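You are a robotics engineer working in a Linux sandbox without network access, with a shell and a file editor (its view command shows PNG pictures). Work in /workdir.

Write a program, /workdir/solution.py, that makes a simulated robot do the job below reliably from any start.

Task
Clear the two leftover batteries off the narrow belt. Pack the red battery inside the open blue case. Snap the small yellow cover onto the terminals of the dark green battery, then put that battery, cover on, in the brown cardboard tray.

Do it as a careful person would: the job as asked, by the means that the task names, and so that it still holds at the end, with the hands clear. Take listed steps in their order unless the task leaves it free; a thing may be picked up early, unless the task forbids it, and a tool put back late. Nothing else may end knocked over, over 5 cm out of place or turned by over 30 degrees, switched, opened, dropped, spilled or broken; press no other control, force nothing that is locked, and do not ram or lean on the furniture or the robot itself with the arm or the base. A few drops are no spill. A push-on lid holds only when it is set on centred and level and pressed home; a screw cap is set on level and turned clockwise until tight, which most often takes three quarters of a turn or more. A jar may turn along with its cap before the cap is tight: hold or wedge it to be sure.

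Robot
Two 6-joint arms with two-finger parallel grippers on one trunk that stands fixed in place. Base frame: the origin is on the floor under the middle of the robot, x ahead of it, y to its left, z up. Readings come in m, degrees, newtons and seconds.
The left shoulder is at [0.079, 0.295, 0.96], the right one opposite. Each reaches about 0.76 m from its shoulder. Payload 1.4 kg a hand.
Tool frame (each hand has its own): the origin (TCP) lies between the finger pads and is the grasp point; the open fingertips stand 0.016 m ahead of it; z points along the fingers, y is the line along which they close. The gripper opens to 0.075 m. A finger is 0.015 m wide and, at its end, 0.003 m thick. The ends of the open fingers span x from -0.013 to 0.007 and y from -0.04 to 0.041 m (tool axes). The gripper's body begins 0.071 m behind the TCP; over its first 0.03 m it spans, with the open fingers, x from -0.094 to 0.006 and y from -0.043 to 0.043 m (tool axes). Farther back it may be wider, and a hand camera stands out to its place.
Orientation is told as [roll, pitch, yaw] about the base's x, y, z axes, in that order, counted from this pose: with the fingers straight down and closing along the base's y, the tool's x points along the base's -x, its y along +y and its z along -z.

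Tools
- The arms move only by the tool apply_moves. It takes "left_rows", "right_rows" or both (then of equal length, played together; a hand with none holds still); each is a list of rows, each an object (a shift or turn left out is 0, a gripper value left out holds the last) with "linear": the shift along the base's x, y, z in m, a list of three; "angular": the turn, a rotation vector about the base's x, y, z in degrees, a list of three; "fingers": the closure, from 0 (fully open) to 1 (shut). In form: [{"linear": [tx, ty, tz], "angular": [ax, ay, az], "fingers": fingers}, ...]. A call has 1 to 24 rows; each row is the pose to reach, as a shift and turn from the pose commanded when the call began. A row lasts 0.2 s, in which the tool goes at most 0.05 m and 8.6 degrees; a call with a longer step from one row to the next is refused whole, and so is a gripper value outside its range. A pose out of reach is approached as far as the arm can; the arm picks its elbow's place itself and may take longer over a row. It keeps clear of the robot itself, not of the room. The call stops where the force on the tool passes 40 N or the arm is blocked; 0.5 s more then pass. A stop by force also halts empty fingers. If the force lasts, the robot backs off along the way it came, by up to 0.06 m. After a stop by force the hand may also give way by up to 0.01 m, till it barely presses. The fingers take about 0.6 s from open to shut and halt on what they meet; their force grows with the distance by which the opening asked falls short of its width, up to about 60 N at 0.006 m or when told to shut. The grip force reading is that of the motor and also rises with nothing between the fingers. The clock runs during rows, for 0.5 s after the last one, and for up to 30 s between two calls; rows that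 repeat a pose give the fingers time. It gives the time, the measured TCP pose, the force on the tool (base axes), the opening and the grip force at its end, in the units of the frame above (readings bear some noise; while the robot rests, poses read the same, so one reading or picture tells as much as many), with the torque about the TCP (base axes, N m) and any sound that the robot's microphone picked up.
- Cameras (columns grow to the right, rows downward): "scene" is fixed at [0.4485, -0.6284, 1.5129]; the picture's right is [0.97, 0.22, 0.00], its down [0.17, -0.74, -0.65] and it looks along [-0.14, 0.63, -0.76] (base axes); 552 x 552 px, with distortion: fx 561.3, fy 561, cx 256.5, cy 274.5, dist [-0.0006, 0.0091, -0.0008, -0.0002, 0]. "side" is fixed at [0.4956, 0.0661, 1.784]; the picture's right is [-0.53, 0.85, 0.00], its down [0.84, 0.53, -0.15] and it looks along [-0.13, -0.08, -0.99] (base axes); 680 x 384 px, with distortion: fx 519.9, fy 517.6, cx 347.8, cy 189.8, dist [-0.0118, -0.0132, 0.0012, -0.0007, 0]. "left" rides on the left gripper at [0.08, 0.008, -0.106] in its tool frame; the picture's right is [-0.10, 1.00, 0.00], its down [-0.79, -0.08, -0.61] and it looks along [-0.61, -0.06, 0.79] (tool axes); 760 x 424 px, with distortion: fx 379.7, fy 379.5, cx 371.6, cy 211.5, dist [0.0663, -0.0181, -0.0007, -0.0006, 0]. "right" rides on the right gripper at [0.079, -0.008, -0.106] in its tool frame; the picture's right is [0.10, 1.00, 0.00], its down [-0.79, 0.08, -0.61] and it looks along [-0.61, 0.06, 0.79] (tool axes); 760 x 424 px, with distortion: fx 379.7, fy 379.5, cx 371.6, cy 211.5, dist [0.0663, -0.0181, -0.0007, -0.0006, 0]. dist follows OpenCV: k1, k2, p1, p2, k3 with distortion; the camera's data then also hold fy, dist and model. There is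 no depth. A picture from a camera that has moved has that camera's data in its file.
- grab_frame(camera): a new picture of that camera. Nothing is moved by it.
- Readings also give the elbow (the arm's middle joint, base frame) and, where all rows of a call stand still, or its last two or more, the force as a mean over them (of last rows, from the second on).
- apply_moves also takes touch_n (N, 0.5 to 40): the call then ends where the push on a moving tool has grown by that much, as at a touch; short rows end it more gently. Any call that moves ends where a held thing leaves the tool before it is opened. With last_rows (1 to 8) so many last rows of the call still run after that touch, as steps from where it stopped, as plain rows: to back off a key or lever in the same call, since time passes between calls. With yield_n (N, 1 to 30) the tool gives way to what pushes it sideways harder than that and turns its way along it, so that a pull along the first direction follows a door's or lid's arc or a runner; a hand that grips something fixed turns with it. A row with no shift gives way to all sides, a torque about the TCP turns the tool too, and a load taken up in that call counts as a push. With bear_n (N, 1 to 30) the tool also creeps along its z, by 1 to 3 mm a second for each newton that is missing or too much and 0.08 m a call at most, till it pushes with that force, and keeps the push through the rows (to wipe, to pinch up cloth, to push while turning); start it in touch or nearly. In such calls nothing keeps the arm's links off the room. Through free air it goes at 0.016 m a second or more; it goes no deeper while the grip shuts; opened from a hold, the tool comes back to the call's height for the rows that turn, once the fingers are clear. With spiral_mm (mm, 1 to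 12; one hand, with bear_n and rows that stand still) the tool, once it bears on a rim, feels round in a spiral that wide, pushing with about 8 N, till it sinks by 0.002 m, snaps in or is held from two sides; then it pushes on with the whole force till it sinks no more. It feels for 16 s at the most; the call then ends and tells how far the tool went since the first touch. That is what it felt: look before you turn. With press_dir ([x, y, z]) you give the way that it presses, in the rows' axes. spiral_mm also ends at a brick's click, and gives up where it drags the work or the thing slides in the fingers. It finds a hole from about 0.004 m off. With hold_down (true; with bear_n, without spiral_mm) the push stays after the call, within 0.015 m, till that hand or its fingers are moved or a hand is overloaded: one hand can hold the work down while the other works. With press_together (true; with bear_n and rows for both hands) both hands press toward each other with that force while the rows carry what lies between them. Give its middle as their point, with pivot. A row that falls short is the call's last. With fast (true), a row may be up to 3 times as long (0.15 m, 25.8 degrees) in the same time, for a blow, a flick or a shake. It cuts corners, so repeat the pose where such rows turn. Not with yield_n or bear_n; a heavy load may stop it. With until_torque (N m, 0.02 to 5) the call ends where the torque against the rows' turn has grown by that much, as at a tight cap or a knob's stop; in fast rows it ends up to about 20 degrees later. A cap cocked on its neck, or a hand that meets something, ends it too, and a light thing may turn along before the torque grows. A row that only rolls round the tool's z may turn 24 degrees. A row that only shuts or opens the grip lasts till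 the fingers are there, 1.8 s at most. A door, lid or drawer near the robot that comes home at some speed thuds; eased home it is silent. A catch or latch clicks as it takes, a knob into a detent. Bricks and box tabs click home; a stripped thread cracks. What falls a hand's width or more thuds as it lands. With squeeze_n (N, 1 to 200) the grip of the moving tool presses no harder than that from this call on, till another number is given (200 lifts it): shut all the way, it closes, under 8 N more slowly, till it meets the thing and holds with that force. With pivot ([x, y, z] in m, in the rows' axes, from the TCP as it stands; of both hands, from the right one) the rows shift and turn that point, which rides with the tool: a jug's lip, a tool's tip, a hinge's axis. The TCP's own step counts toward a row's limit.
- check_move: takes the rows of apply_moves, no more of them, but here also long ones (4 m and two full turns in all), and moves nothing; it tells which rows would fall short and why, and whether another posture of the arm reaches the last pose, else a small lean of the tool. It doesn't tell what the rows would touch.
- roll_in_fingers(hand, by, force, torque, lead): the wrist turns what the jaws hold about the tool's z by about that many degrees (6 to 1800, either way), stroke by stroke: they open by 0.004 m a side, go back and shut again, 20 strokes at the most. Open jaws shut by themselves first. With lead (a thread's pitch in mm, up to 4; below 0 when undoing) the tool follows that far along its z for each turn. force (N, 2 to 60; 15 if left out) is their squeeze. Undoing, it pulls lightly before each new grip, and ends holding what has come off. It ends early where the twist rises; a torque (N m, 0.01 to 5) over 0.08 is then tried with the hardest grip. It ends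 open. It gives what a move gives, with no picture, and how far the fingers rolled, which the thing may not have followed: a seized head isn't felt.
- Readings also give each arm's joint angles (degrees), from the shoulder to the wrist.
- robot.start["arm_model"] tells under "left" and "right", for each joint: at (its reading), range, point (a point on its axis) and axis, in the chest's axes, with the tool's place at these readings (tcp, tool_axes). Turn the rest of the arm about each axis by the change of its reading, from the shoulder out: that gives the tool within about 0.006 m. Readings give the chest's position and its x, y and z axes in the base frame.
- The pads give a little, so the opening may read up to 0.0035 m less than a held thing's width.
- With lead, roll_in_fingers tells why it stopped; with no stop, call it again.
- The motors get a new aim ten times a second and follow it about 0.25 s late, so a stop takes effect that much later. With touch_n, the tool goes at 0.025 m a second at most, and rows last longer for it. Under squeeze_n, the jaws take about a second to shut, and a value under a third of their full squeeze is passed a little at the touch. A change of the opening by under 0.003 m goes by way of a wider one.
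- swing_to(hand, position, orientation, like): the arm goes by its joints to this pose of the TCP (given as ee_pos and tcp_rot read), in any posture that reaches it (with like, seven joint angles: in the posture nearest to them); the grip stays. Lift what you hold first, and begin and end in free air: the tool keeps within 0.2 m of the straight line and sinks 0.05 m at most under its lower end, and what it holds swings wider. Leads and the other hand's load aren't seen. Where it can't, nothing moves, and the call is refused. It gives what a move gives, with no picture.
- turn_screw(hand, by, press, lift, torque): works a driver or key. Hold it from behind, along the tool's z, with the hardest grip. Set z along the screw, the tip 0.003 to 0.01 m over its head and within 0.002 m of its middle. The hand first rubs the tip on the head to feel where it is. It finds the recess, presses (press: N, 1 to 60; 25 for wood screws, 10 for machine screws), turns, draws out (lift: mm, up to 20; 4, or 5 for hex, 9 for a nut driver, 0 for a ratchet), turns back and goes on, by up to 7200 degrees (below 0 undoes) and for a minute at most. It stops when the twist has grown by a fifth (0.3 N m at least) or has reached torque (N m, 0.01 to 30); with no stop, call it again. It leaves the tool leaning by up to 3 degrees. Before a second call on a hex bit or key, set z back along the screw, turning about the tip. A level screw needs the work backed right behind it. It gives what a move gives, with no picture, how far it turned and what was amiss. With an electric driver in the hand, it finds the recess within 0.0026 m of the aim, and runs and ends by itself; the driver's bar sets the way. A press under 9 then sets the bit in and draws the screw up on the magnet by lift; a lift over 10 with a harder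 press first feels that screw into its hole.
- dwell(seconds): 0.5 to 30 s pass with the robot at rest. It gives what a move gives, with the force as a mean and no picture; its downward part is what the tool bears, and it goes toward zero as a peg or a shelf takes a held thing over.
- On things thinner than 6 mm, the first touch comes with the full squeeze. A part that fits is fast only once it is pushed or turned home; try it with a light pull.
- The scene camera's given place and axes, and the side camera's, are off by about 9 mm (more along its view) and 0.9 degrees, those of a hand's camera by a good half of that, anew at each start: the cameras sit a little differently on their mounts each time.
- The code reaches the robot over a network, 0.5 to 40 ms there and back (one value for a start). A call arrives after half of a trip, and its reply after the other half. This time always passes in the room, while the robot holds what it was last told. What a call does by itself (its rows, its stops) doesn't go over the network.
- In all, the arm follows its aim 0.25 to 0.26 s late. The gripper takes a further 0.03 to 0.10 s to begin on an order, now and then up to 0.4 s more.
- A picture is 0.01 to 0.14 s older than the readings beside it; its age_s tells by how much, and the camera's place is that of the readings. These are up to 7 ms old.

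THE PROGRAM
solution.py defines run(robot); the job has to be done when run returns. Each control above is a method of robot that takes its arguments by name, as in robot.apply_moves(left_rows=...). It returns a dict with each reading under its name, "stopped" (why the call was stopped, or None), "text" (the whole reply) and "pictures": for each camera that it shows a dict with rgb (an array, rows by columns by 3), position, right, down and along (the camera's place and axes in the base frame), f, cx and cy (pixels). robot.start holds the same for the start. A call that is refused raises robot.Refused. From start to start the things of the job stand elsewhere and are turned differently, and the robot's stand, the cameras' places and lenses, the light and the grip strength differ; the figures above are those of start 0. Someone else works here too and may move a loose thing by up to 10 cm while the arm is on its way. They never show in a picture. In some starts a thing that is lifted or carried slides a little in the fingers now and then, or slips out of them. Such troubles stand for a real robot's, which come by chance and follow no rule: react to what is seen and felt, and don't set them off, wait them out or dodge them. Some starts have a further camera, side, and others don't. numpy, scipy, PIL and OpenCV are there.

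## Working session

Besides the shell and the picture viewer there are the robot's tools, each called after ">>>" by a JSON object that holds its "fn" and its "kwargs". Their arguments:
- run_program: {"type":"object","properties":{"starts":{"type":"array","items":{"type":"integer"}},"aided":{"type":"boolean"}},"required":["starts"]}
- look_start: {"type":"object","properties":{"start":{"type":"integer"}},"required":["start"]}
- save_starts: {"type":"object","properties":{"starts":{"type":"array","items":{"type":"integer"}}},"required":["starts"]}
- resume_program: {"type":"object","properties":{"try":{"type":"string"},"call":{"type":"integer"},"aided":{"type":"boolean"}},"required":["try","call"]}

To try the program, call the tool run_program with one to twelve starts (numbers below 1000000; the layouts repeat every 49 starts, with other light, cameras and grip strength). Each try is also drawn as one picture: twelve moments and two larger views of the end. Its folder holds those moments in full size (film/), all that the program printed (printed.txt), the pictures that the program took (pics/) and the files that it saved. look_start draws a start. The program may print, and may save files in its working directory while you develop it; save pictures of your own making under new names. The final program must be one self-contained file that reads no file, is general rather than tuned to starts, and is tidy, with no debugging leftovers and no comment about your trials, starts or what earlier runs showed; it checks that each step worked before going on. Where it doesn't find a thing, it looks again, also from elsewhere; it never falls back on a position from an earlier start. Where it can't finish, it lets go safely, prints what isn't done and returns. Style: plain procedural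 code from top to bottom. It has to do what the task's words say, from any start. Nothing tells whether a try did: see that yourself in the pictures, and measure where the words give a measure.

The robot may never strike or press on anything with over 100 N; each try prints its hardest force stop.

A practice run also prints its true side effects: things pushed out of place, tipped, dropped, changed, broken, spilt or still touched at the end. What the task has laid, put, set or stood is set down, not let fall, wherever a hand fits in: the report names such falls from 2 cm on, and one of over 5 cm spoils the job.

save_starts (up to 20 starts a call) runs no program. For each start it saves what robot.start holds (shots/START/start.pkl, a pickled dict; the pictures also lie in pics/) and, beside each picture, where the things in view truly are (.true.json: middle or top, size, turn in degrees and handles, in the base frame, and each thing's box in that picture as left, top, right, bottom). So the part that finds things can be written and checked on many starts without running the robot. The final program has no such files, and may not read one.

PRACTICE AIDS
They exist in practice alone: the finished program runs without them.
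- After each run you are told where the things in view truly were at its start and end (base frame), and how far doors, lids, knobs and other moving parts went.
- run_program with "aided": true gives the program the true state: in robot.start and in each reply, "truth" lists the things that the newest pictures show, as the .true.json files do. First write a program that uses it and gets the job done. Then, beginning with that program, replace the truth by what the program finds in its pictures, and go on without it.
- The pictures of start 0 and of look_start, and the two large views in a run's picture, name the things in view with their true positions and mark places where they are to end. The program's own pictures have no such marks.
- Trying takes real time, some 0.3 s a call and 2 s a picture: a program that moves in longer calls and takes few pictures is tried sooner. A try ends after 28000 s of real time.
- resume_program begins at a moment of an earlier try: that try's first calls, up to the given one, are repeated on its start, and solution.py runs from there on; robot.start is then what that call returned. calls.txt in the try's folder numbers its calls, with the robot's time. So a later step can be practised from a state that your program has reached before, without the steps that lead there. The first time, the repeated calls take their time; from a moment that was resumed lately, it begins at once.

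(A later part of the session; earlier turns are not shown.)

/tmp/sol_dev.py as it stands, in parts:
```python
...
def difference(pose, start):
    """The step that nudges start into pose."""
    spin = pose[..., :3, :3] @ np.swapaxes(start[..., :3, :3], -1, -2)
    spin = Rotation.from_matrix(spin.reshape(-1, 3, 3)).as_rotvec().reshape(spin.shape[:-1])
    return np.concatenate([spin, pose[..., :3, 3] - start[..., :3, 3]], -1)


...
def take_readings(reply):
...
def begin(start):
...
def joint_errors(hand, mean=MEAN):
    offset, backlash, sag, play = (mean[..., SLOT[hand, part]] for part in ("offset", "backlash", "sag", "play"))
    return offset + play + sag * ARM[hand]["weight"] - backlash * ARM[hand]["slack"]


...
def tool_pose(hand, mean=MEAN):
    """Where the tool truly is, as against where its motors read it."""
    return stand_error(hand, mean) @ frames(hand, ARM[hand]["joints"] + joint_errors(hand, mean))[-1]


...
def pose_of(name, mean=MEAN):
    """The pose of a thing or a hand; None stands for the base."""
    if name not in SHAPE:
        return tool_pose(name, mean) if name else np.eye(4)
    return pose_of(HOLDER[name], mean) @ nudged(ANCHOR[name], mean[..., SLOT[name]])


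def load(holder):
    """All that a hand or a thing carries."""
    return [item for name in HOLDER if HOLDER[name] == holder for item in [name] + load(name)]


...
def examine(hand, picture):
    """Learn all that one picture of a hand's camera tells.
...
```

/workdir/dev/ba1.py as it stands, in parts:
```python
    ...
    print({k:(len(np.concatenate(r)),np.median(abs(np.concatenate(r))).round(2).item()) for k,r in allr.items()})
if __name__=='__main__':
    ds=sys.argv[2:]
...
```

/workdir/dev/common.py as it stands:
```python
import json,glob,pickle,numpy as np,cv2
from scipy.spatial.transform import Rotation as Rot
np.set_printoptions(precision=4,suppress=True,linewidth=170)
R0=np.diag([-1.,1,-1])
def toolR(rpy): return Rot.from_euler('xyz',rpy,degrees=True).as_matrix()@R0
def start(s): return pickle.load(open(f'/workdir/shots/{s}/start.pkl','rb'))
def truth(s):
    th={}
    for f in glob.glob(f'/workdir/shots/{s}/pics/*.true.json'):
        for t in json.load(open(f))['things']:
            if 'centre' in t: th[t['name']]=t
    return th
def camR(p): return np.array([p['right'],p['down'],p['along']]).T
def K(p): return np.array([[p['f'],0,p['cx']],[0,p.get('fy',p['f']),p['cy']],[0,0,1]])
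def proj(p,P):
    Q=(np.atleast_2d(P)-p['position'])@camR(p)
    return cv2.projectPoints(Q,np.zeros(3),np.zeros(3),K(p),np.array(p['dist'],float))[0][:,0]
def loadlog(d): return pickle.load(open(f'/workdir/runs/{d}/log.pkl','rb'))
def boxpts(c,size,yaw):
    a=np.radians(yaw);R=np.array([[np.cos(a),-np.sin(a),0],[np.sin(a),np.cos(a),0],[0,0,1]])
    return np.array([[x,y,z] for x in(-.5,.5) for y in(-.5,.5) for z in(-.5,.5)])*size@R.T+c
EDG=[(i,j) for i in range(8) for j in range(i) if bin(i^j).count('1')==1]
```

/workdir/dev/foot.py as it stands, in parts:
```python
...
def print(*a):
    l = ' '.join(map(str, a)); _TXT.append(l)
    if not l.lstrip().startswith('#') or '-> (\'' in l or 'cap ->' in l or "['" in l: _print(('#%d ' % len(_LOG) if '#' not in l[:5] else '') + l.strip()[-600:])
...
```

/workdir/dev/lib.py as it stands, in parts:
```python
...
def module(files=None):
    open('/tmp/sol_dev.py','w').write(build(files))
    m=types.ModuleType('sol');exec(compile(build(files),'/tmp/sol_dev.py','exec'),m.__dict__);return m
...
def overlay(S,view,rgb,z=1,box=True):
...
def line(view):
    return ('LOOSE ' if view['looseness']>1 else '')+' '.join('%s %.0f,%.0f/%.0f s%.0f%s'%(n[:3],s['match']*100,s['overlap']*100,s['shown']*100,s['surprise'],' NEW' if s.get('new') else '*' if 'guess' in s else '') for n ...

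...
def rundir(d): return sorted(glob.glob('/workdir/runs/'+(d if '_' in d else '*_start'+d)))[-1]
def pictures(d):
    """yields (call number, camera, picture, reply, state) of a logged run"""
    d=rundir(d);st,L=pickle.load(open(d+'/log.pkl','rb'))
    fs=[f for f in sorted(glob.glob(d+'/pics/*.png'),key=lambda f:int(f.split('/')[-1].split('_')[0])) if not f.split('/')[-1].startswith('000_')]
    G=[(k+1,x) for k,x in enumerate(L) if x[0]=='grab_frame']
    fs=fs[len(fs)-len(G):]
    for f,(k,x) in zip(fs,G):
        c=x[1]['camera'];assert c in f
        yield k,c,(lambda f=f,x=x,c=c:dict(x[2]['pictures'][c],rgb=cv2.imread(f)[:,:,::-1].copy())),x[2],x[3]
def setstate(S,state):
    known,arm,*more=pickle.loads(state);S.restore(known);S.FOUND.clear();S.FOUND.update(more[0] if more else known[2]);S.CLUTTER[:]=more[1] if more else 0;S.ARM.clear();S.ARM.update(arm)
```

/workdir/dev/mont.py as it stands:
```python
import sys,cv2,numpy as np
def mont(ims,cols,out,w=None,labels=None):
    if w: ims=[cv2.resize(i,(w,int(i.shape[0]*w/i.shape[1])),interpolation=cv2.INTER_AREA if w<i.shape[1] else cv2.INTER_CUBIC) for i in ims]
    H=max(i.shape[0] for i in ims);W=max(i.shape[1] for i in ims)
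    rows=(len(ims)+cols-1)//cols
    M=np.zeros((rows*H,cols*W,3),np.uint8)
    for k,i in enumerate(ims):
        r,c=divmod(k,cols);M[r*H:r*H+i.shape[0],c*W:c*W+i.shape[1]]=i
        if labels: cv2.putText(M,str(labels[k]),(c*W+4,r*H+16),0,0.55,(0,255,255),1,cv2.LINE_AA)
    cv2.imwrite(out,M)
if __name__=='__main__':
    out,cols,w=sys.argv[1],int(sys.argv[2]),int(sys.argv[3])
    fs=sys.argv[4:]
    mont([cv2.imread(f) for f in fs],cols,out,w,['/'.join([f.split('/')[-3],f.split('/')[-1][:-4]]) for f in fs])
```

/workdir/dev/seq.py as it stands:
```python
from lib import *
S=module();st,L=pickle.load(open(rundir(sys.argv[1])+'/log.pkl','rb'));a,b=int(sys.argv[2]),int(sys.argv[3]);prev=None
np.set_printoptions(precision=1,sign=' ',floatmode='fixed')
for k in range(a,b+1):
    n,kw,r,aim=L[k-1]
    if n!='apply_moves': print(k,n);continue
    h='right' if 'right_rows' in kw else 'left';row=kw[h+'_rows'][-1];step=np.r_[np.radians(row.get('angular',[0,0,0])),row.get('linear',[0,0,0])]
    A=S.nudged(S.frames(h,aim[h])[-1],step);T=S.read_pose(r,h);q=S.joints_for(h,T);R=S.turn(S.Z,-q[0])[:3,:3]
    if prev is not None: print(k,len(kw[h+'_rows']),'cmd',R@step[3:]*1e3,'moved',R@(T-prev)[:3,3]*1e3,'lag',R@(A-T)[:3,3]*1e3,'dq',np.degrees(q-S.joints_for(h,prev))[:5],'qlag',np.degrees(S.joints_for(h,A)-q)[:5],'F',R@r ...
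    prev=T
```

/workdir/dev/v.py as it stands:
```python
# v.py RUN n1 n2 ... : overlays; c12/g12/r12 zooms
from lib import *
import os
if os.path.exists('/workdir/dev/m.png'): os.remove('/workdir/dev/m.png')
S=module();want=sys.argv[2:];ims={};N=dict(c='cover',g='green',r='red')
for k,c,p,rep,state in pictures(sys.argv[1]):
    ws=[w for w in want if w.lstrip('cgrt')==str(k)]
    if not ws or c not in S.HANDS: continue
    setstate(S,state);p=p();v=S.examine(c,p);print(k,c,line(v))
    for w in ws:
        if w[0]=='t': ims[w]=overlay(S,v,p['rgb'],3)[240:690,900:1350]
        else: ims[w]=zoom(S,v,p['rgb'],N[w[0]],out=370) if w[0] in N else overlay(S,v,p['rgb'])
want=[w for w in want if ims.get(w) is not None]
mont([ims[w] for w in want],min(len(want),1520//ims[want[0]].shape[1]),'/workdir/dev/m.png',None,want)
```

>>> {"fn": "run_program", "kwargs": {"starts": [1,2,3,4,5,6,7,8], "aided": true}}

```text
start 1: the program ran to its end; ended at 216 s after 170 calls; force stops 0; side effects: none; picture: runs/012_start1/film.png
truly, at the start (base frame, m): block battery middle [0.459, 0.109, 0.744], turned -84.0 degrees; blue battery case top [0.479, 0.252, 0.738], turned -80.0 degrees; used battery middle [0.463, 0.026, 0.759], turned -53.0 degrees; shipping tray top [0.512, -0.223, 0.74], turned 0.0 degrees; terminal cover middle [0.47, -0.1, 0.741], turned -90.0 degrees; battery case middle [0.479, 0.252, 0.748], turned -80.0 degrees; shipping tray middle [0.512, -0.223, 0.771], turned 0.0 degrees
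truly, at the end (base frame, m): block battery middle [0.488, 0.252, 0.748], turned 9.0 degrees; blue battery case top [0.479, 0.252, 0.738], turned -80.0 degrees; used battery middle [0.514, -0.222, 0.764], turned 0.0 degrees; shipping tray top [0.512, -0.223, 0.74], turned 0.0 degrees; battery case middle [0.479, 0.252, 0.748], turned -80.0 degrees; terminal cover middle [0.514, -0.222, 0.791], turned 0.0 degrees; shipping tray middle [0.512, -0.223, 0.771], turned 0.0 degrees
truly, parts that move: infeed mode selector turns from -35 (shut) to 35 (open) degrees: -35 at the start, -35 to -35 on the way, -35 at the end; infeed start button slides from 0 (shut) to 3 (open) mm: -0 at the start, -0 to -0 on the way, -0 at the end; infeed emergency stop slides from 0 (shut) to 6 (open) mm: 0 at the start, 0 to 0 on the way, 0 at the end; infeed main switch turns from 0 (shut) to 90 (open) degrees: 90 at the start, 90 to 90 on the way, 90 at the end
#43 deliver -> ('red', np.True_)
#70 Setback: the fingers have missed the cover
#122 ['heard: snap']
#130 cap -> True
#167 deliver -> ('green', np.True_)
#170 calls 170 pics 30 cpu 21

start 2: the program ran to its end; ended at 190 s after 159 calls; force stops 0; side effects: none; picture: runs/012_start2/film.png
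truly, at the start (base frame, m): block battery middle [0.463, 0.248, 0.744], turned 139.0 degrees; blue battery case top [0.486, 0.353, 0.739], turned -169.0 degrees; used battery middle [0.556, 0.117, 0.759], turned -164.0 degrees; shipping tray top [0.505, -0.204, 0.74], turned 111.0 degrees; battery case middle [0.486, 0.353, 0.748], turned -169.0 degrees; terminal cover middle [0.47, -0.05, 0.741], turned -90.0 degrees; shipping tray middle [0.505, -0.204, 0.771], turned 111.0 degrees
truly, at the end (base frame, m): block battery middle [0.489, 0.356, 0.748], turned 103.0 degrees; blue battery case top [0.486, 0.353, 0.738], turned -169.0 degrees; used battery middle [0.506, -0.204, 0.764], turned 111.0 degrees; shipping tray top [0.505, -0.204, 0.74], turned 111.0 degrees; battery case middle [0.486, 0.353, 0.748], turned -169.0 degrees; terminal cover middle [0.506, -0.204, 0.791], turned -70.0 degrees; shipping tray middle [0.505, -0.204, 0.771], turned 111.0 degrees
truly, parts that move: infeed mode selector turns from -35 (shut) to 35 (open) degrees: -35 at the start, -35 to -35 on the way, -35 at the end; infeed start button slides from 0 (shut) to 3 (open) mm: -0 at the start, -0 to -0 on the way, -0 at the end; infeed emergency stop slides from 0 (shut) to 6 (open) mm: 0 at the start, 0 to 0 on the way, 0 at the end; infeed main switch turns from 0 (shut) to 90 (open) degrees: 90 at the start, 90 to 90 on the way, 90 at the end
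#43 deliver -> ('red', np.True_)
#97 ['heard: snap']
#103 cap -> True
#156 deliver -> ('green', np.True_)
#159 calls 159 pics 26 cpu 18

start 3: the program ran to its end; ended at 245 s after 207 calls; force stops 0; side effects: none; picture: runs/012_start3/film.png
truly, at the start (base frame, m): block battery middle [0.54, 0.063, 0.744], turned -82.0 degrees; blue battery case top [0.589, 0.183, 0.738], turned 66.0 degrees; used battery middle [0.61, 0.006, 0.759], turned -132.0 degrees; shipping tray top [0.546, -0.372, 0.74], turned 5.0 degrees; terminal cover middle [0.52, -0.1, 0.741], turned -90.0 degrees; battery case middle [0.589, 0.183, 0.748], turned 66.0 degrees; shipping tray middle [0.546, -0.372, 0.771], turned 5.0 degrees
truly, at the end (base frame, m): block battery middle [0.588, 0.183, 0.748], turned -23.0 degrees; blue battery case top [0.589, 0.183, 0.738], turned 66.0 degrees; used battery middle [0.546, -0.371, 0.764], turned -174.0 degrees; shipping tray top [0.546, -0.372, 0.74], turned 5.0 degrees; terminal cover middle [0.547, -0.371, 0.791], turned -174.0 degrees; shipping tray middle [0.546, -0.372, 0.771], turned 5.0 degrees; battery case middle [0.589, 0.183, 0.748], turned 66.0 degrees
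truly, parts that move: infeed mode selector turns from -35 (shut) to 35 (open) degrees: -35 at the start, -35 to -35 on the way, -35 at the end; infeed start button slides from 0 (shut) to 3 (open) mm: -0 at the start, -0 to -0 on the way, -0 at the end; infeed emergency stop slides from 0 (shut) to 6 (open) mm: 0 at the start, 0 to 0 on the way, 0 at the end; infeed main switch turns from 0 (shut) to 90 (open) degrees: 90 at the start, 90 to 90 on the way, 90 at the end
#49 deliver -> ('red', np.True_)
#88 cap -> False
#153 ['heard: snap']
#166 cap -> True
#204 deliver -> ('green', np.True_)
#207 calls 207 pics 34 cpu 25

start 4: the program ran to its end; ended at 167 s after 139 calls; force stops 0; side effects: none; picture: runs/012_start4/film.png
truly, at the start (base frame, m): block battery middle [0.458, 0.106, 0.744], turned 128.0 degrees; blue battery case top [0.485, 0.248, 0.738], turned -115.0 degrees; used battery middle [0.451, 0.038, 0.759], turned -58.0 degrees; shipping tray top [0.449, -0.36, 0.739], turned -89.0 degrees; terminal cover middle [0.42, -0.1, 0.741], turned -90.0 degrees; battery case middle [0.485, 0.248, 0.748], turned -115.0 degrees; shipping tray middle [0.449, -0.36, 0.77], turned -89.0 degrees; tape measure middle [0.65, 0.155, 0.768], turned -90.0 degrees
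truly, at the end (base frame, m): block battery middle [0.484, 0.247, 0.748], turned 155.0 degrees; blue battery case top [0.485, 0.245, 0.738], turned -115.0 degrees; used battery middle [0.451, -0.361, 0.764], turned -89.0 degrees; shipping tray top [0.449, -0.36, 0.739], turned -89.0 degrees; terminal cover middle [0.452, -0.361, 0.791], turned -89.0 degrees; shipping tray middle [0.449, -0.36, 0.77], turned -89.0 degrees; battery case middle [0.485, 0.245, 0.748], turned -115.0 degrees
truly, parts that move: infeed start button slides from 0 (shut) to 3 (open) mm: -0 at the start, -0 to -0 on the way, -0 at the end; infeed emergency stop slides from 0 (shut) to 6 (open) mm: 0 at the start, 0 to 0 on the way, 0 at the end
#44 deliver -> ('red', np.True_)
#87 ['heard: snap']
#94 cap -> True
#136 deliver -> ('green', np.True_)
#139 calls 139 pics 26 cpu 16

start 5: the program ran to its end; ended at 224 s after 184 calls; force stops 0; side effects: none; picture: runs/012_start5/film.png
truly, at the start (base frame, m): block battery middle [0.523, 0.174, 0.744], turned -133.0 degrees; blue battery case top [0.51, 0.321, 0.738], turned 57.0 degrees; used battery middle [0.578, 0.089, 0.759], turned -91.0 degrees; shipping tray top [0.497, -0.229, 0.74], turned -105.0 degrees; terminal cover middle [0.47, -0.05, 0.741], turned -90.0 degrees; shipping tray middle [0.497, -0.229, 0.771], turned -105.0 degrees; battery case middle [0.51, 0.321, 0.748], turned 57.0 degrees
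truly, at the end (base frame, m): block battery middle [0.513, 0.321, 0.748], turned 147.0 degrees; blue battery case top [0.51, 0.321, 0.738], turned 57.0 degrees; used battery middle [0.5, -0.229, 0.764], turned 165.0 degrees; shipping tray top [0.497, -0.229, 0.74], turned -104.0 degrees; terminal cover middle [0.5, -0.229, 0.791], turned -15.0 degrees; shipping tray middle [0.497, -0.229, 0.771], turned -104.0 degrees; battery case middle [0.51, 0.321, 0.748], turned 57.0 degrees
truly, parts that move: infeed mode selector turns from -35 (shut) to 35 (open) degrees: -35 at the start, -35 to -35 on the way, -35 at the end; infeed start button slides from 0 (shut) to 3 (open) mm: -0 at the start, -0 to -0 on the way, -0 at the end; infeed emergency stop slides from 0 (shut) to 6 (open) mm: 0 at the start, 0 to 0 on the way, 0 at the end; infeed main switch turns from 0 (shut) to 90 (open) degrees: 90 at the start, 90 to 90 on the way, 90 at the end
#51 deliver -> ('red', np.True_)
#93 cap -> False
#139 ['heard: snap']
#144 cap -> True
#181 deliver -> ('green', np.True_)
#184 calls 184 pics 36 cpu 26

start 6: the program ran to its end; ended at 192 s after 148 calls; force stops 0; side effects: none; picture: runs/012_start6/film.png
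truly, at the start (base frame, m): block battery middle [0.544, 0.048, 0.744], turned -88.0 degrees; blue battery case top [0.552, 0.323, 0.738], turned 116.0 degrees; used battery middle [0.524, 0.107, 0.759], turned 172.0 degrees; shipping tray top [0.501, -0.309, 0.74], turned 114.0 degrees; terminal cover middle [0.47, -0.1, 0.741], turned -90.0 degrees; shipping tray middle [0.501, -0.309, 0.771], turned 114.0 degrees; battery case middle [0.552, 0.323, 0.748], turned 116.0 degrees; tape measure middle [0.624, 0.1, 0.768], turned -90.0 degrees
truly, at the end (base frame, m): block battery middle [0.554, 0.324, 0.748], turned 26.0 degrees; blue battery case top [0.552, 0.323, 0.738], turned 116.0 degrees; used battery middle [0.497, -0.297, 0.764], turned 25.0 degrees; shipping tray top [0.501, -0.309, 0.74], turned 114.0 degrees; terminal cover middle [0.497, -0.297, 0.791], turned -156.0 degrees; shipping tray middle [0.501, -0.309, 0.771], turned 114.0 degrees; battery case middle [0.552, 0.323, 0.748], turned 116.0 degrees
truly, parts that move: infeed start button slides from 0 (shut) to 3 (open) mm: -0 at the start, -0 to -0 on the way, -0 at the end; infeed mode selector turns from -35 (shut) to 35 (open) degrees: -35 at the start, -35 to -35 on the way, -35 at the end; infeed emergency stop slides from 0 (shut) to 6 (open) mm: 0 at the start, 0 to 0 on the way, 0 at the end; infeed main switch turns from 0 (shut) to 90 (open) degrees: 90 at the start, 90 to 90 on the way, 90 at the end
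#45 deliver -> ('red', np.True_)
#92 ['heard: snap']
#98 cap -> True
#117 ['heard: pop']
#143 ['heard: snap']
#145 deliver -> ('green', np.True_)
#148 calls 148 pics 29 cpu 23

start 7: the program ran to its end; ended at 168 s after 96 calls; force stops 0; side effects: none; picture: runs/012_start7/film.png
truly, at the start (base frame, m): block battery middle [0.53, 0.015, 0.744], turned 35.0 degrees; blue battery case top [0.591, 0.18, 0.738], turned -13.0 degrees; used battery middle [0.579, -0.042, 0.759], turned 36.0 degrees; shipping tray top [0.543, -0.29, 0.74], turned -101.0 degrees; terminal cover middle [0.52, -0.15, 0.741], turned -90.0 degrees; shipping tray middle [0.543, -0.29, 0.771], turned -101.0 degrees
truly, at the end (base frame, m): block battery middle [0.577, 0.177, 0.748], turned 62.0 degrees; blue battery case top [0.591, 0.18, 0.738], turned -13.0 degrees; used battery middle [0.579, -0.042, 0.759], turned 36.0 degrees; shipping tray top [0.543, -0.29, 0.74], turned -101.0 degrees; shipping tray middle [0.543, -0.29, 0.771], turned -101.0 degrees; terminal cover middle [0.52, -0.15, 0.741], turned -90.0 degrees; battery case middle [0.591, 0.18, 0.748], turned -13.0 degrees
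truly, parts that move: infeed mode selector turns from -35 (shut) to 35 (open) degrees: -35 at the start, -35 to -35 on the way, -35 at the end; infeed emergency stop slides from 0 (shut) to 6 (open) mm: 0 at the start, 0 to 0 on the way, 0 at the end; infeed main switch turns from 0 (shut) to 90 (open) degrees: 90 at the start, 90 to 90 on the way, 90 at the end
#91 deliver -> ('red', np.True_)
#93 Setback: no hand gets at the cover
#95 Setback: no hand gets at the cover
#95 Setback: no hand gets at the cover
#95 Setback: no hand gets at the cover
#95 Setback: no hand gets at the cover
#95 Setback: no hand gets at the cover
#95 Setback: no hand gets at the cover
#95 Setback: no hand gets at the cover
#95 Setback: no hand gets at the cover
#95 Setback: no hand gets at the cover
#95 Setback: no hand gets at the cover
#96 Not done: the cover is not on the green battery
#96 Not done: the green battery is not in the tray
#96 calls 96 pics 32 cpu 47

start 8: the program ran to its end; ended at 306 s after 269 calls; force stops 0; side effects: none; picture: runs/012_start8/film.png
truly, at the start (base frame, m): block battery middle [0.61, 0.025, 0.744], turned -177.0 degrees; blue battery case top [0.562, 0.266, 0.738], turned -139.0 degrees; used battery middle [0.578, 0.098, 0.759], turned -29.0 degrees; shipping tray top [0.58, -0.396, 0.739], turned -96.0 degrees; terminal cover middle [0.52, -0.1, 0.741], turned -90.0 degrees; battery case middle [0.562, 0.266, 0.748], turned -139.0 degrees; shipping tray middle [0.58, -0.396, 0.77], turned -96.0 degrees
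truly, at the end (base frame, m): block battery middle [0.571, 0.26, 0.748], turned 133.0 degrees; blue battery case top [0.562, 0.266, 0.738], turned -138.0 degrees; used battery middle [0.584, -0.396, 0.763], turned -7.0 degrees; shipping tray top [0.58, -0.396, 0.739], turned -96.0 degrees; terminal cover middle [0.584, -0.396, 0.791], turned 175.0 degrees; shipping tray middle [0.58, -0.396, 0.77], turned -96.0 degrees; battery case middle [0.562, 0.266, 0.748], turned -138.0 degrees
truly, parts that move: infeed start button slides from 0 (shut) to 3 (open) mm: -0 at the start, -0 to -0 on the way, -0 at the end; infeed mode selector turns from -35 (shut) to 35 (open) degrees: -35 at the start, -35 to -35 on the way, -35 at the end; infeed emergency stop slides from 0 (shut) to 6 (open) mm: 0 at the start, 0 to 0 on the way, 0 at the end; infeed main switch turns from 0 (shut) to 90 (open) degrees: 90 at the start, 90 to 90 on the way, 90 at the end; infeed controller door turns from 0 (shut) to 110 (open) degrees: 0 at the start, 0 to 0 on the way, 0 at the end; infeed cooling fan turns from 0 (shut) to 360 (open) degrees: -0 at the start, -0 to -0 on the way, -0 at the end
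#43 deliver -> ('red', np.True_)
#105 Setback: the left hand feels nothing under it
#169 cap -> False
#225 ['heard: snap']
#232 cap -> True
#266 deliver -> ('green', np.True_)
#269 calls 269 pics 43 cpu 33
```

```bash
cd /workdir/dev; export OMP_NUM_THREADS=1; cat > tr.py <<'E'
import sys,glob,re
d=sys.argv[1];d=sorted(glob.glob('/workdir/runs/'+(d if '_' in d else '*_start'+d)))[-1];a,b=int(sys.argv[2]),int(sys.argv[3]);k=0
print('==',d[14:])
for l in open(d+'/trace.txt'):
    m=re.match(r'\s*#(\d+)',l);k=int(m[1]) if m else k
    l=re.sub(r' (gap|tra|cas) \d+,\d+/\d+ s-?\d+(?!\d| NEW|\*)','',l.rstrip()) if len(sys.argv)<5 else l.rstrip()
    if a<=k<=b: print(re.sub(' +',' ',l)[:200])
E
python3 tr.py 1 43 75; python3 tr.py 6 80 145; python3 tr.py 8 43 112; python3 tr.py 7 0 93
```

```text
== 012_start1
 #43 l [-1.7 0.3 -0.4] red 96,96/100 s1
#43 deliver -> ('red', np.True_)
#45 best_grip -> cover 3.9 left w3 (0.464 -0.100 0.758 h-90 t25)
 #47 l [ 1.3 -1.2 0.3] cov 100,94/100 s5
#47 best_grip -> cover 2.5 left w3 (0.464 -0.100 0.757 h-90 t25)
#50 lower_to -> [ 0. -0.7 0.5] push -3 Fz -0.4
 #51 l [-0.2 -0.6 0.4] cov 100,93/100 s5
#58 lower_to -> [-0.1 0.5 -0.4] push -4 Fz -0.1
 #59 l [-0.5 0.8 0.6] LOOSE cov 91,94/85 s4 NEW
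#67 touch_down -> [4.2 0.9 5.8] push 11 Fz 4.7
Setback: the fingers have missed the cover
 #75 r [-0.2 1.1 -0.1] cov 100,82/100 s0 NEW
#75 best_grip -> cover 4.2 left w3 (0.459 -0.100 0.758 h-95 t25)
== 012_start6
#81 lower_to -> [-0. -1.4 -3.2] push 3 Fz 0.4
 #82 l [-1. 0.2 -0.2] cov 81,89/60 s6 gre 97,96/91 s7
#86 lower_to -> [-0.4 0.2 -0.4] push 2 Fz 1.2
 #92 ['heard: snap']
#92 touch_down -> [ 1.3 -0.4 -0.2] push 10 Fz 2.7
 #98 l [ 0.3 -0.1 0.2] gre 92,91/65 s0 cov 100,100/100 s0
#98 cap -> True
#100 best_grip -> green 5.8 right w25 (0.532 0.102 0.770 h83 t50)
#100 best_grip -> green 5.8 right w25 (0.532 0.102 0.770 h83 t50)
 #103 r [-2.7 -8.9 -2.6] LOOSE gre 89,94/100 s22 cov 100,100/100 s0
#103 best_grip -> green 5.2 right w25 (0.531 0.103 0.770 h83 t50)
#108 lower_to -> [-1.6 -0.4 -0.5] push 8 Fz 1.7
 #109 r [ 0.3 -0.1 -1.6] gre 60,95/100 s9 cov 100,100/100 s0
#115 lower_to -> [-0.1 0.3 1. ] push 4 Fz 1.1
 #116 r [ 1.3 -1.6 -0.7] gre 66,91/100 s8 cov 100,100/100 s0
 #117 ['heard: pop']
 #120 r [-0.1 0.1 0. ] gre 83,71/65 s10 cov 100,100/100 s0
#120 take -> opening 25.3
#120 best_goal -> (0.505 -0.303 0.774 h-65 t48)
 #123 r [3.9 3.1 0.1] gre 76,68/75 s3 cov 100,100/100 s0
#123 best_goal -> (0.504 -0.302 0.775 h-65 t47)
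 #125 r [ 0.4 0.1 -0.2] LOOSE gre 64,69/75 s0
#125 best_goal -> (0.503 -0.300 0.775 h-65 t47)
#128 lower_to -> [-1.9 -0.4 -0.5] push 2 Fz 1.3
 #129 r [-0.5 -0.3 0. ] LOOSE
#133 lower_to -> [ 0.9 1. -0.1] push 1 Fz -0.5
#141 touch_down -> [ 1.4 -0.1 -2. ] push 12 Fz 3.7
 #143 ['heard: snap']
 #145 r [ 0.1 -0. 0. ] gre 87,84/29 s0 cov 100,100/100 s0
#145 deliver -> ('green', np.True_)
calls 148 pics 29 cpu 23
== 012_start8
 #43 l [-1.6 2.7 0.6] gre 98,94/82 s0 red 81,95/98 s3*
#43 deliver -> ('red', np.True_)
#45 best_grip -> green 3.0 left w16 (0.591 0.104 0.772 h-28 t25)
#45 best_grip -> green 3.0 left w16 (0.591 0.104 0.772 h-28 t25)
 #47 l [-0. -1.6 1.3] LOOSE gap 98,100/59 s0 NEW gre 96,95/100 s5 cov 92,81/57 s17
#47 best_grip -> green 2.1 left w16 (0.591 0.104 0.772 h-28 t25)
#52 lower_to -> [-0.9 -0.9 2.2] push 6 Fz 1.2
 #53 l [ 0.7 0.6 -0. ] gre 96,95/100 s1
#57 lower_to -> [-0.6 0.7 0.4] push 8 Fz 1.6
 #58 l [-0.1 0.2 -0.1] gre 85,81/100 s1
 #62 l [ 0.1 -0.3 0.3] gre 94,80/50 s1
#62 take -> opening 16.4
#62 best_goal -> (0.397 -0.001 0.772 h15 t24)
 #64 l [-0.3 -0.3 -0.9] gre 93,81/52 s3 cov 92,88/100 s8
#64 best_goal -> (0.397 -0.001 0.773 h15 t25)
#72 lower_to -> [-1.3 1.7 1.4] push 2 Fz 0.6
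 #73 l [ 0.1 0.2 -0.8] gre 87,82/52 s1 cov 100,84/100 s2
#75 lower_to -> [-0.2 0.5 2. ] push 2 Fz 1.6
Setback: the left hand feels nothing under it
#107 best_goal -> (0.555 0.093 0.774 h-30 t24)
 #109 l [-2. -1. -0.3] gre 76,78/52 s1
#109 best_goal -> (0.555 0.093 0.775 h-30 t23)
 #111 l [ 0.1 -0. 0.2] gre 81,79/53 s1
#111 best_goal -> (0.555 0.093 0.775 h-31 t23)
== 012_start7
 #0 l [4.9 1.9 6.4] gre 67,92/67 s0 NEW red 100,87/100 s0 NEW
 #0 r [ 0.4 5.6 20. ] LOOSE tra 83,89/63 s1 NEW cas 67,87/94 s9 NEW gre 100,84/100 s0 NEW cov 82,80/100 s-0 NEW
 #3 r [-13.1 -9. 11. ] LOOSE gre 100,68/100 s1 cov 71,77/100 s24 red 64,82/55 s12*
 #5 r [10.3 6.1 -6.5] LOOSE gre 81,80/100 s14 red 86,87/100 s1 NEW
 #8 l [ -0.3 -13.9 -8. ] LOOSE cas 97,97/100 s1 NEW cov 100,76/100 s8*
 #10 l [-4.3 3.2 4. ] LOOSE gre 83,80/100 s1 NEW red 93,88/100 s0 NEW
 #12 l [-2.4 -2. -1.2] LOOSE gre 80,79/83 s-0 NEW red 100,89/100 s9
 #14 l [ 0.1 0.3 -2.2]
 #16 l [4.5 5.4 0.1] LOOSE gre 65,82/100 s0 NEW cov 91,77/92 s3 red 93,87/100 s1
 #19 r [-2.3 1.8 0.4] LOOSE
 #21 r [ 2.4 -0.8 -5.9] cov 60,83/100 s6
 #23 r [-0.5 0.6 -0.5] LOOSE tra 74,82/72 s2 NEW
 #26 l [-0.7 -2.4 3.7]
 #28 l [-1.2 2.3 0.9] gre 86,87/100 s4 red 100,93/100 s0
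 #30 l [-0.5 3.4 -0.7] gre 89,91/100 s5 cov 100,88/100 s1 red 97,85/100 s0
 #33 r [ 8. -1.1 -17.6] LOOSE gre 89,88/100 s27 NEW cov 93,85/81 s0 NEW
 #35 r [-0.7 0.9 2.3]
 #37 r [-3.4 0.7 -4.1] LOOSE tra 91,98/82 s5 NEW gre 84,87/100 s4 NEW red 71,80/70 s0 NEW
 #40 l [-0.4 -1.1 0. ]
 #42 l [ 0.5 -0.1 0.3] LOOSE red 100,87/100 s0 NEW
 #44 l [ 0.1 0.9 -0.3] LOOSE cov 100,75/100 s0 NEW
 #47 r [ 2. 1.5 -0.4] LOOSE gre 86,86/100 s2 NEW cov 92,84/81 s3 red 90,89/82 s-0 NEW
 #49 r [-2.8 -1.6 -3.7] red 89,88/100 s17
 #51 r [-2.2 -0.6 -2.7] LOOSE cov 95,91/100 s3 NEW
 #54 l [-0.8 -0.5 -0.3]
 #56 l [ 3.1 -20.4 -1.5] LOOSE gap 93,100/67 s26 NEW red 91,81/89 s0 NEW
#56 best_grip -> red 12.5 left w46 (0.550 0.027 0.755 h36 t40)
#56 best_grip -> red 12.5 left w46 (0.550 0.027 0.755 h36 t40)
 #58 l [0.3 1.6 0.6] red 100,95/100 s6
#58 best_grip -> red 11.0 left w46 (0.549 0.024 0.754 h36 t40)
#62 lower_to -> [-1.7 0.9 -2.5] push 1 Fz 0.4
 #63 l [ 0.1 -0.2 -0.1] red 100,95/100 s1*
#67 lower_to -> [-0.4 0.7 0.8] push 5 Fz 1.0
 #68 l [1.6 1.9 1. ] LOOSE gre 85,93/85 s14 red 68,93/100 s20*
 #72 l [-1.4 -0.3 0.4] red 86,94/77 s3 gre 84,96/100 s25
#72 take -> opening 47.6
#72 best_goal -> (0.595 0.201 0.758 h-87 t41)
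 #74 l [ 0.1 -2.3 -0.7] LOOSE red 80,70/76 s1 tra 76,95/76 s0 NEW gre 65,67/50 s22
#74 best_goal -> (0.594 0.194 0.758 h63 t40)
 #77 l [-0.5 1.3 -0.6] red 74,92/76 s0
#77 best_goal -> (0.593 0.188 0.758 h63 t40)
#78 lower_to -> [-2. -0.2 1.3] push 5 Fz 1.3
 #79 l [ 0.5 -0.3 -0.5] red 98,70/36 s0
#81 lower_to -> [-1.8 0.7 1.3] push 3 Fz 0.5
#87 touch_down -> [ 2.5 0.3 -0. ] push 10 Fz 3.5
 #91 l [-1.2 -0.4 -0. ] red 83,91/63 s0
#91 deliver -> ('red', np.True_)
#93 best_grip -> cover inf left w3 (0.518 -0.155 0.756 h-86 t0)
Setback: no hand gets at the cover
```

```bash
cd /workdir/dev; export OMP_NUM_THREADS=1; cat > rp.py <<'E'
# offline replay of a logged run's pictures up to the first grasp: rp.py RUN [n...]
from lib import *
def replay(S,d,want=(),upto=999,quiet=False):
    st,L=pickle.load(open(rundir(d)+'/log.pkl','rb'));P={k:p for k,c,p,_,_ in pictures(d)};ims={};out=[]
    S.begin(st)
    def ex(k,h,p):
        c0=S.tool_pose(h);v=S.examine(h,p);out.append(v)
        if not quiet: print(k,h[0],(S.difference(S.tool_pose(h),c0)[3:]*1e3).round(1),line(v))
        if k in want: ims[k]=overlay(S,v,p['rgb'])
    for h in S.HANDS: ex(h[0],h,st['pictures'][h])
    for k,(n,kw,r,_) in enumerate(L,1):
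        if k>upto: break
        if n=='grab_frame': ex(str(k),kw['camera'],P[k]())
        else:
            S.take_readings(r)
            if max(r['left_grasp_force'],r['right_grasp_force'])>20: break
    return ims,out
if __name__=='__main__':
    S=module();want=sys.argv[3:];ims,_=replay(S,sys.argv[1],want,int(sys.argv[2]))
    for h in S.HANDS: print(h,np.degrees(S.joint_errors(h)).round(1))
    print({n:S.pose_of(n)[:2,3].round(3).tolist() for n in S.ANCHOR})
    if want: mont([ims[w] for w in want],2,'m.png',None,want)
E
python3 rp.py 7 12 l r 3 8
```

```text
l l [4.9 1.9 6.4] fin 41,100/100 s3 gre 67,92/67 s0 NEW red 100,87/100 s0 NEW
r r [ 0.4  5.6 20. ] LOOSE fin 88,100/96 s8 tra 83,89/63 s1 NEW cas 67,87/94 s9 NEW gre 100,84/100 s0 NEW cov 82,80/100 s-0 NEW
3 r [-13.1  -9.   11. ] LOOSE fin 87,100/96 s0 gre 100,68/100 s1 cov 71,77/100 s24 red 64,82/55 s12*
5 r [10.3  6.1 -6.5] LOOSE fin 92,100/100 s0 gre 81,80/100 s14 red 86,87/100 s1 NEW
8 l [ -0.3 -13.9  -8. ] LOOSE fin 78,100/100 s2 cas 97,97/100 s1 NEW cov 100,76/100 s8*
10 l [-4.3  3.2  4. ] LOOSE fin 63,100/100 s0 cas 95,98/60 s4 gre 83,80/100 s1 NEW red 93,88/100 s0 NEW
12 l [-2.4 -2.  -1.2] LOOSE fin 57,100/100 s0 gre 80,79/83 s-0 NEW red 100,89/100 s9
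left [ 1.8  1.3 -1.7 -2.1  0.2  2.2]
right [ 0.2 -3.  -3.8  4.   1.3 -3.5]
{'green': [0.623, -0.034], 'red': [0.561, 0.035], 'tray': [0.606, -0.252], 'case': [0.616, 0.205], 'cover': [0.558, -0.126]}
```

View /workdir/dev/m.png

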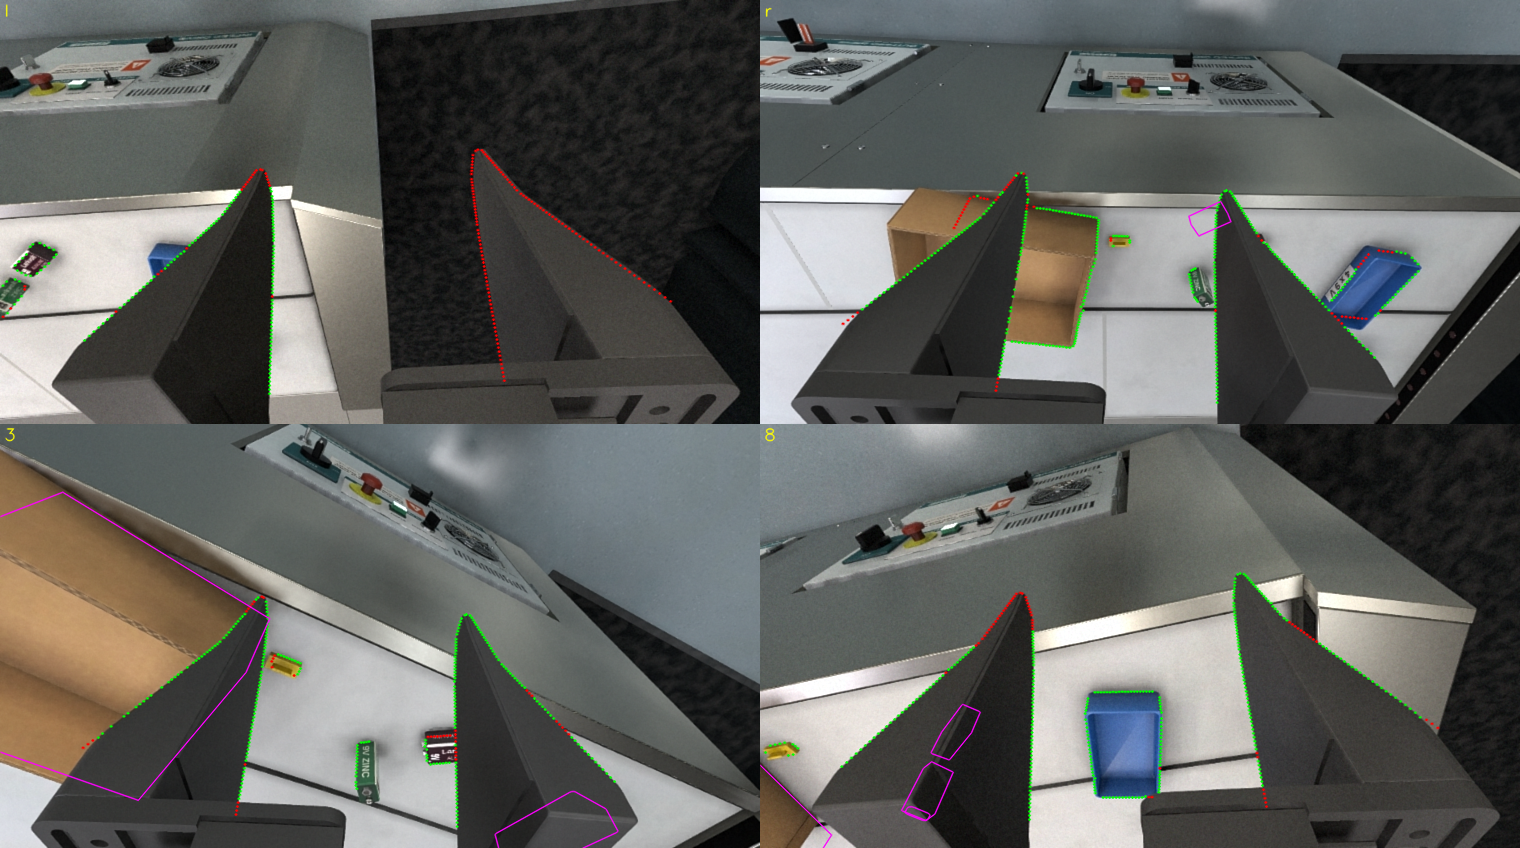

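```bash
cd /workdir/dev; export OMP_NUM_THREADS=1; python3 tr.py 1 75 130; python3 v.py 1 c47 c51 c59 c75; python3 - <<'E'
from lib import *
S=module()
for k,c,p,rep,state in pictures('1'):
    if 43<=k<=100:
        setstate(S,state);T=S.pose_of('cover');t=[t for t in rep['truth'] if t['name']=='terminal cover'];print(k,T[:3,3],np.degrees(np.arctan2(T[1,0],T[0,0])).round(1),t and (t[0]['centre'],t[0]['yaw']))
E
```

```text
== 012_start1
 #75 r [-0.2 1.1 -0.1] cov 100,82/100 s0 NEW
#75 best_grip -> cover 4.2 left w3 (0.459 -0.100 0.758 h-95 t25)
 #78 l [ 0.7 -0.5 -0.9] cov 100,92/100 s3
#78 best_grip -> cover 3.3 left w3 (0.460 -0.100 0.758 h-95 t25)
#81 lower_to -> [ 0.1 -1.5 0.2] push 6 Fz 0.9
 #82 l [ 0.6 -0.3 1. ] cov 100,93/100 s5
#88 lower_to -> [ 0.5 -0.2 -1.7] push 4 Fz 1.3
 #89 l [-0.6 -0.1 -0. ] cov 100,94/81 s2
#96 touch_down -> [ 0.8 -0.8 -0.7] push 12 Fz 3.8
 #101 l [ 0.1 0.2 -0.3] cov 100,90/58 s4
#101 take -> opening 1.9
#101 best_goal -> (0.456 0.025 0.804 h-52 t24)
 #103 l [-0.5 0.6 -0.3] cov 100,85/56 s1 gre 90,95/86 s1
#103 best_goal -> (0.456 0.025 0.804 h-52 t23)
#108 lower_to -> [ 1. 0.6 -1.4] push 4 Fz 0.1
 #109 l [0.5 0.4 0.1] cov 100,85/56 s0 gre 95,97/96 s0
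#115 lower_to -> [-0.3 -0.1 -0.5] push 7 Fz 2.3
 #116 l [ 0.1 0.3 -0. ] cov 84,84/56 s2 gre 95,97/80 s1
#119 lower_to -> [-0.6 0.1 -0.4] push 3 Fz 0.6
 #122 ['heard: snap']
#124 touch_down -> [ 1.1 -1. 0.4] push 10 Fz 3.6
 #130 l [-0.4 -0.5 -0.2] gre 92,86/86 s1 cov 100,100/100 s0
#130 cap -> True
47 left fin 57,100/100 s0 tra 80,96/67 s1 cov 100,94/100 s5
51 left fin 61,100/91 s1 tra 87,97/71 s1 cov 100,93/100 s5
59 left LOOSE fin 48,100/85 s0 tra 83,91/64 s0 cov 91,94/85 s4 NEW
75 right fin 88,100/100 s0 tra 68,96/43 s2 gap 100,100/35 s0 cov 100,82/100 s0 NEW
43 [ 0.4652 -0.1027  0.741 ] 89.9 ([0.47, -0.1, 0.741], -90.0)
47 [ 0.4642 -0.1032  0.741 ] 89.9 ([0.47, -0.1, 0.741], -90.0)
51 [ 0.4641 -0.103   0.741 ] 89.9 ([0.47, -0.1, 0.741], -90.0)
59 [ 0.4641 -0.103   0.741 ] 89.7 ([0.464, -0.1, 0.741], -96.0)
75 [ 0.4578 -0.1035  0.7409] 84.4 ([0.464, -0.1, 0.741], -96.0)
78 [ 0.4589 -0.1031  0.741 ] 84.8 ([0.464, -0.1, 0.741], -96.0)
82 [ 0.4593 -0.1032  0.7411] 84.7 ([0.464, -0.1, 0.741], -96.0)
89 [ 0.4593 -0.1032  0.7411] 84.1 ([0.464, -0.1, 0.741], -96.0)
```

View /workdir/dev/m.png

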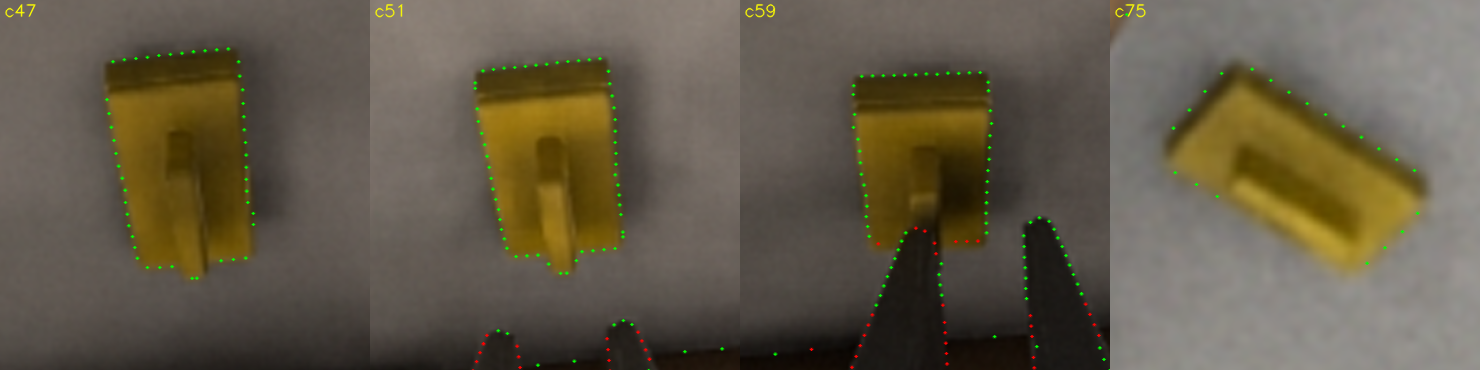

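```bash
cd /workdir/dev; export OMP_NUM_THREADS=1; python3 seq.py 1 46 68 | cut -c1-170; python3 tr.py 4 10 44
```

```text
47 grab_frame
48 3 cmd [ 0.0  0.0  0.0] moved [-3.4 -1.1 -5.6] lag [ 1.8 -0.3  1.4] dq [ 0.0  1.0 -1.0  1.2 -0.4] qlag [-0.1  0.3 -0.8  0.3  0.0] F [-4.3 -0.3 -0.4]
49 3 cmd [ -0.1   1.2 -11.8] moved [ -1.5   1.6 -19.1] lag [ 3.2 -0.7  8.7] dq [ 0.2  0.1  4.2 -4.2 -0.1] qlag [-0.0 -1.2  0.7 -0.6 -0.2] F [ 8.7  0.4 -0.8]
50 2 cmd [ 2.6  0.4  1.0] moved [ 4.2 -0.3  6.4] lag [ 1.6 -0.0  3.3] dq [-0.1 -0.3 -0.7 -0.0  0.1] qlag [ 0.1 -0.3 -0.0 -0.1 -0.3] F [-8.8 -0.1 -0.4]
51 grab_frame
52 2 cmd [-1.4  1.8 -7.7] moved [ -4.2   0.3 -14.9] lag [  4.4   1.4  10.5] dq [ 0.2  0.1  3.2 -2.6 -0.6] qlag [ 0.2 -1.0 -0.0 -0.2 -0.3] F [ 1.8  0.6 -0.9]
53 2 cmd [ 2.7  1.7  1.0] moved [  7.6   1.0  13.1] lag [-0.5  2.1 -1.6] dq [ 0.1 -0.2 -2.2  0.8  0.0] qlag [ 0.3 -0.0  0.4 -0.3 -0.3] F [-6.9 -0.2 -0.3]
54 2 cmd [-3.4  1.0 -0.2] moved [ -6.4   1.6 -10.3] lag [ 2.5  1.5  8.5] dq [ 0.2 -0.3  2.7 -1.2 -0.0] qlag [ 0.2 -0.9  0.1  0.1 -0.3] F [ 8.9  0.3 -1.3]
55 2 cmd [ 1.8 -0.3  1.0] moved [ 2.8  0.1  6.3] lag [ 1.6  1.1  3.2] dq [ 0.0 -0.3 -0.8  0.4 -0.0] qlag [ 0.2 -0.1 -0.4  0.2 -0.3] F [-3.6 -0.5 -0.5]
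56 2 cmd [-0.4 -0.3 -2.0] moved [ 0.6 -0.0 -0.2] lag [ 0.6  0.7  1.4] dq [ 0.0  0.1 -0.0 -0.1 -0.0] qlag [ 0.1 -0.2  0.0  0.0 -0.2] F [ 1.4  0.1 -0.5]
57 2 cmd [-0.9 -0.3 -2.0] moved [-0.7 -0.5 -2.4] lag [ 0.3  0.9  1.8] dq [-0.1  0.1  0.3 -0.3  0.0] qlag [ 0.1 -0.4  0.4 -0.2 -0.2] F [ 5.8  0.1  0.4]
58 2 cmd [-0.5 -0.3 -2.0] moved [-1.2 -0.0 -3.9] lag [ 1.0  0.6  3.7] dq [ 0.0  0.1  0.7 -0.6 -0.0] qlag [ 0.1 -0.4  0.1  0.1 -0.1] F [ 6.2  0.2 -0.1]
59 grab_frame
60 2 cmd [-0.1 -1.4 -2.0] moved [-0.1 -0.6 -0.1] lag [ 1.0 -0.2  1.8] dq [-0.1 -0.3  0.6 -0.5 -0.0] qlag [-0.0 -0.1 -0.2  0.1 -0.1] F [ 8.9  0.2  0.2]
61 2 cmd [-0.1 -1.4 -2.0] moved [ 0.0 -0.8 -0.3] lag [ 0.9 -0.8  0.1] dq [-0.1  0.1 -0.1  0.0 -0.0] qlag [-0.1 -0.0  0.1 -0.3  0.0] F [ 4.7  0.2 -0.8]
62 2 cmd [-0.1 -1.4 -2.0] moved [-0.0 -0.8  0.0] lag [ 0.9 -1.4 -1.9] dq [-0.1 -0.2  0.4 -0.3  0.1] qlag [-0.1  0.2  0.1 -0.5 -0.1] F [10.0 -0.2  1.0]
63 2 cmd [-0.1 -1.4 -2.0] moved [-0.2 -0.3 -0.3] lag [ 1.1 -2.4 -3.6] dq [-0.0 -0.2  0.4 -0.3 -0.1] qlag [-0.3  0.5 -0.1 -0.6  0.1] F [ 2.8  0.7  1.9]
64 2 cmd [-0.1 -1.4 -2.0] moved [ 0.1 -0.3 -0.1] lag [ 0.9 -3.6 -5.5] dq [-0.0  0.0 -0.0 -0.1  0.0] qlag [-0.4  0.6  0.2 -0.9  0.1] F [ 5.6  0.7  2.2]
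65 2 cmd [-0.1 -1.4 -2.0] moved [ 0.3 -0.2 -0.3] lag [ 0.5 -4.7 -7.2] dq [-0.0  0.1 -0.1 -0.1  0.1] qlag [-0.5  0.6  0.5 -1.3  0.1] F [ 7.4  1.5  2.4]
66 2 cmd [-0.2 -1.3 -2.0] moved [ 0.1 -0.1 -0.1] lag [ 0.1 -5.8 -9.1] dq [-0.0  0.1 -0.2  0.1  0.0] qlag [-0.6  0.5  1.1 -1.8  0.1] F [ 9.6  1.4  3.3]
67 2 cmd [-0.3 -1.1 -2.0] moved [-0.2 -0.2 -0.2] lag [  0.0  -6.8 -10.9] dq [-0.0 -0.4  0.9 -0.7  0.0] qlag [-0.7  1.0  0.6 -1.6  0.1] F [ 3.0  2.4  4.7]
68 4 cmd [-9.0  8.0 -2.3] moved [-0.8  1.2  0.4] lag [ -8.2   0.1 -13.6] dq [ 0.1 -0.4  0.7 -0.3 -0.0] qlag [-0.1  1.4 -0.1  1.0  0.4] F [-2.6 -0.2  3.3]
== 012_start4
 #10 l [-0.7 0.2 -0.8] gre 100,86/100 s3 cov 100,81/100 s1 red 89,80/100 s0
#10 best_grip -> red 5.2 left w46 (0.449 0.112 0.755 h-52 t25)
#10 best_grip -> red 5.2 left w46 (0.449 0.112 0.755 h-52 t25)
 #12 l [-2.6 1.7 -0.5] gre 79,81/68 s3 cov 89,78/60 s2 red 91,90/100 s1
#12 best_grip -> red 4.6 left w46 (0.449 0.111 0.755 h-52 t25)
#15 lower_to -> [-0.8 0. 1.7] push 3 Fz 1.1
 #16 l [ 0.2 -0.2 0.6] cov 100,78/67 s1 red 98,88/100 s1
#19 lower_to -> [ 0.5 -0. 0.5] push 5 Fz 2.5
 #20 l [0.5 0.3 0.1] red 96,89/100 s1
 #24 l [-0.1 0.3 -0.4] red 85,89/73 s1 cov 100,73/100 s2
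#24 take -> opening 47.6
#24 best_goal -> (0.476 0.254 0.758 h-25 t25)
 #26 l [-0.7 -2.3 -1.3] red 93,94/67 s0 gre 74,69/51 s1
#26 best_goal -> (0.474 0.254 0.758 h-25 t26)
#29 lower_to -> [0.1 0.4 1.2] push 2 Fz 0.2
 #30 l [ 1. -0.5 0. ] red 69,87/69 s0
#34 lower_to -> [-0.3 0.1 1.4] push 4 Fz 1.6
#40 touch_down -> [ 0.8 0. -0.4] push 11 Fz 6.5
 #44 l [ 0.5 2.6 -0.3] red 85,94/67 s2
#44 deliver -> ('red', np.True_)
```

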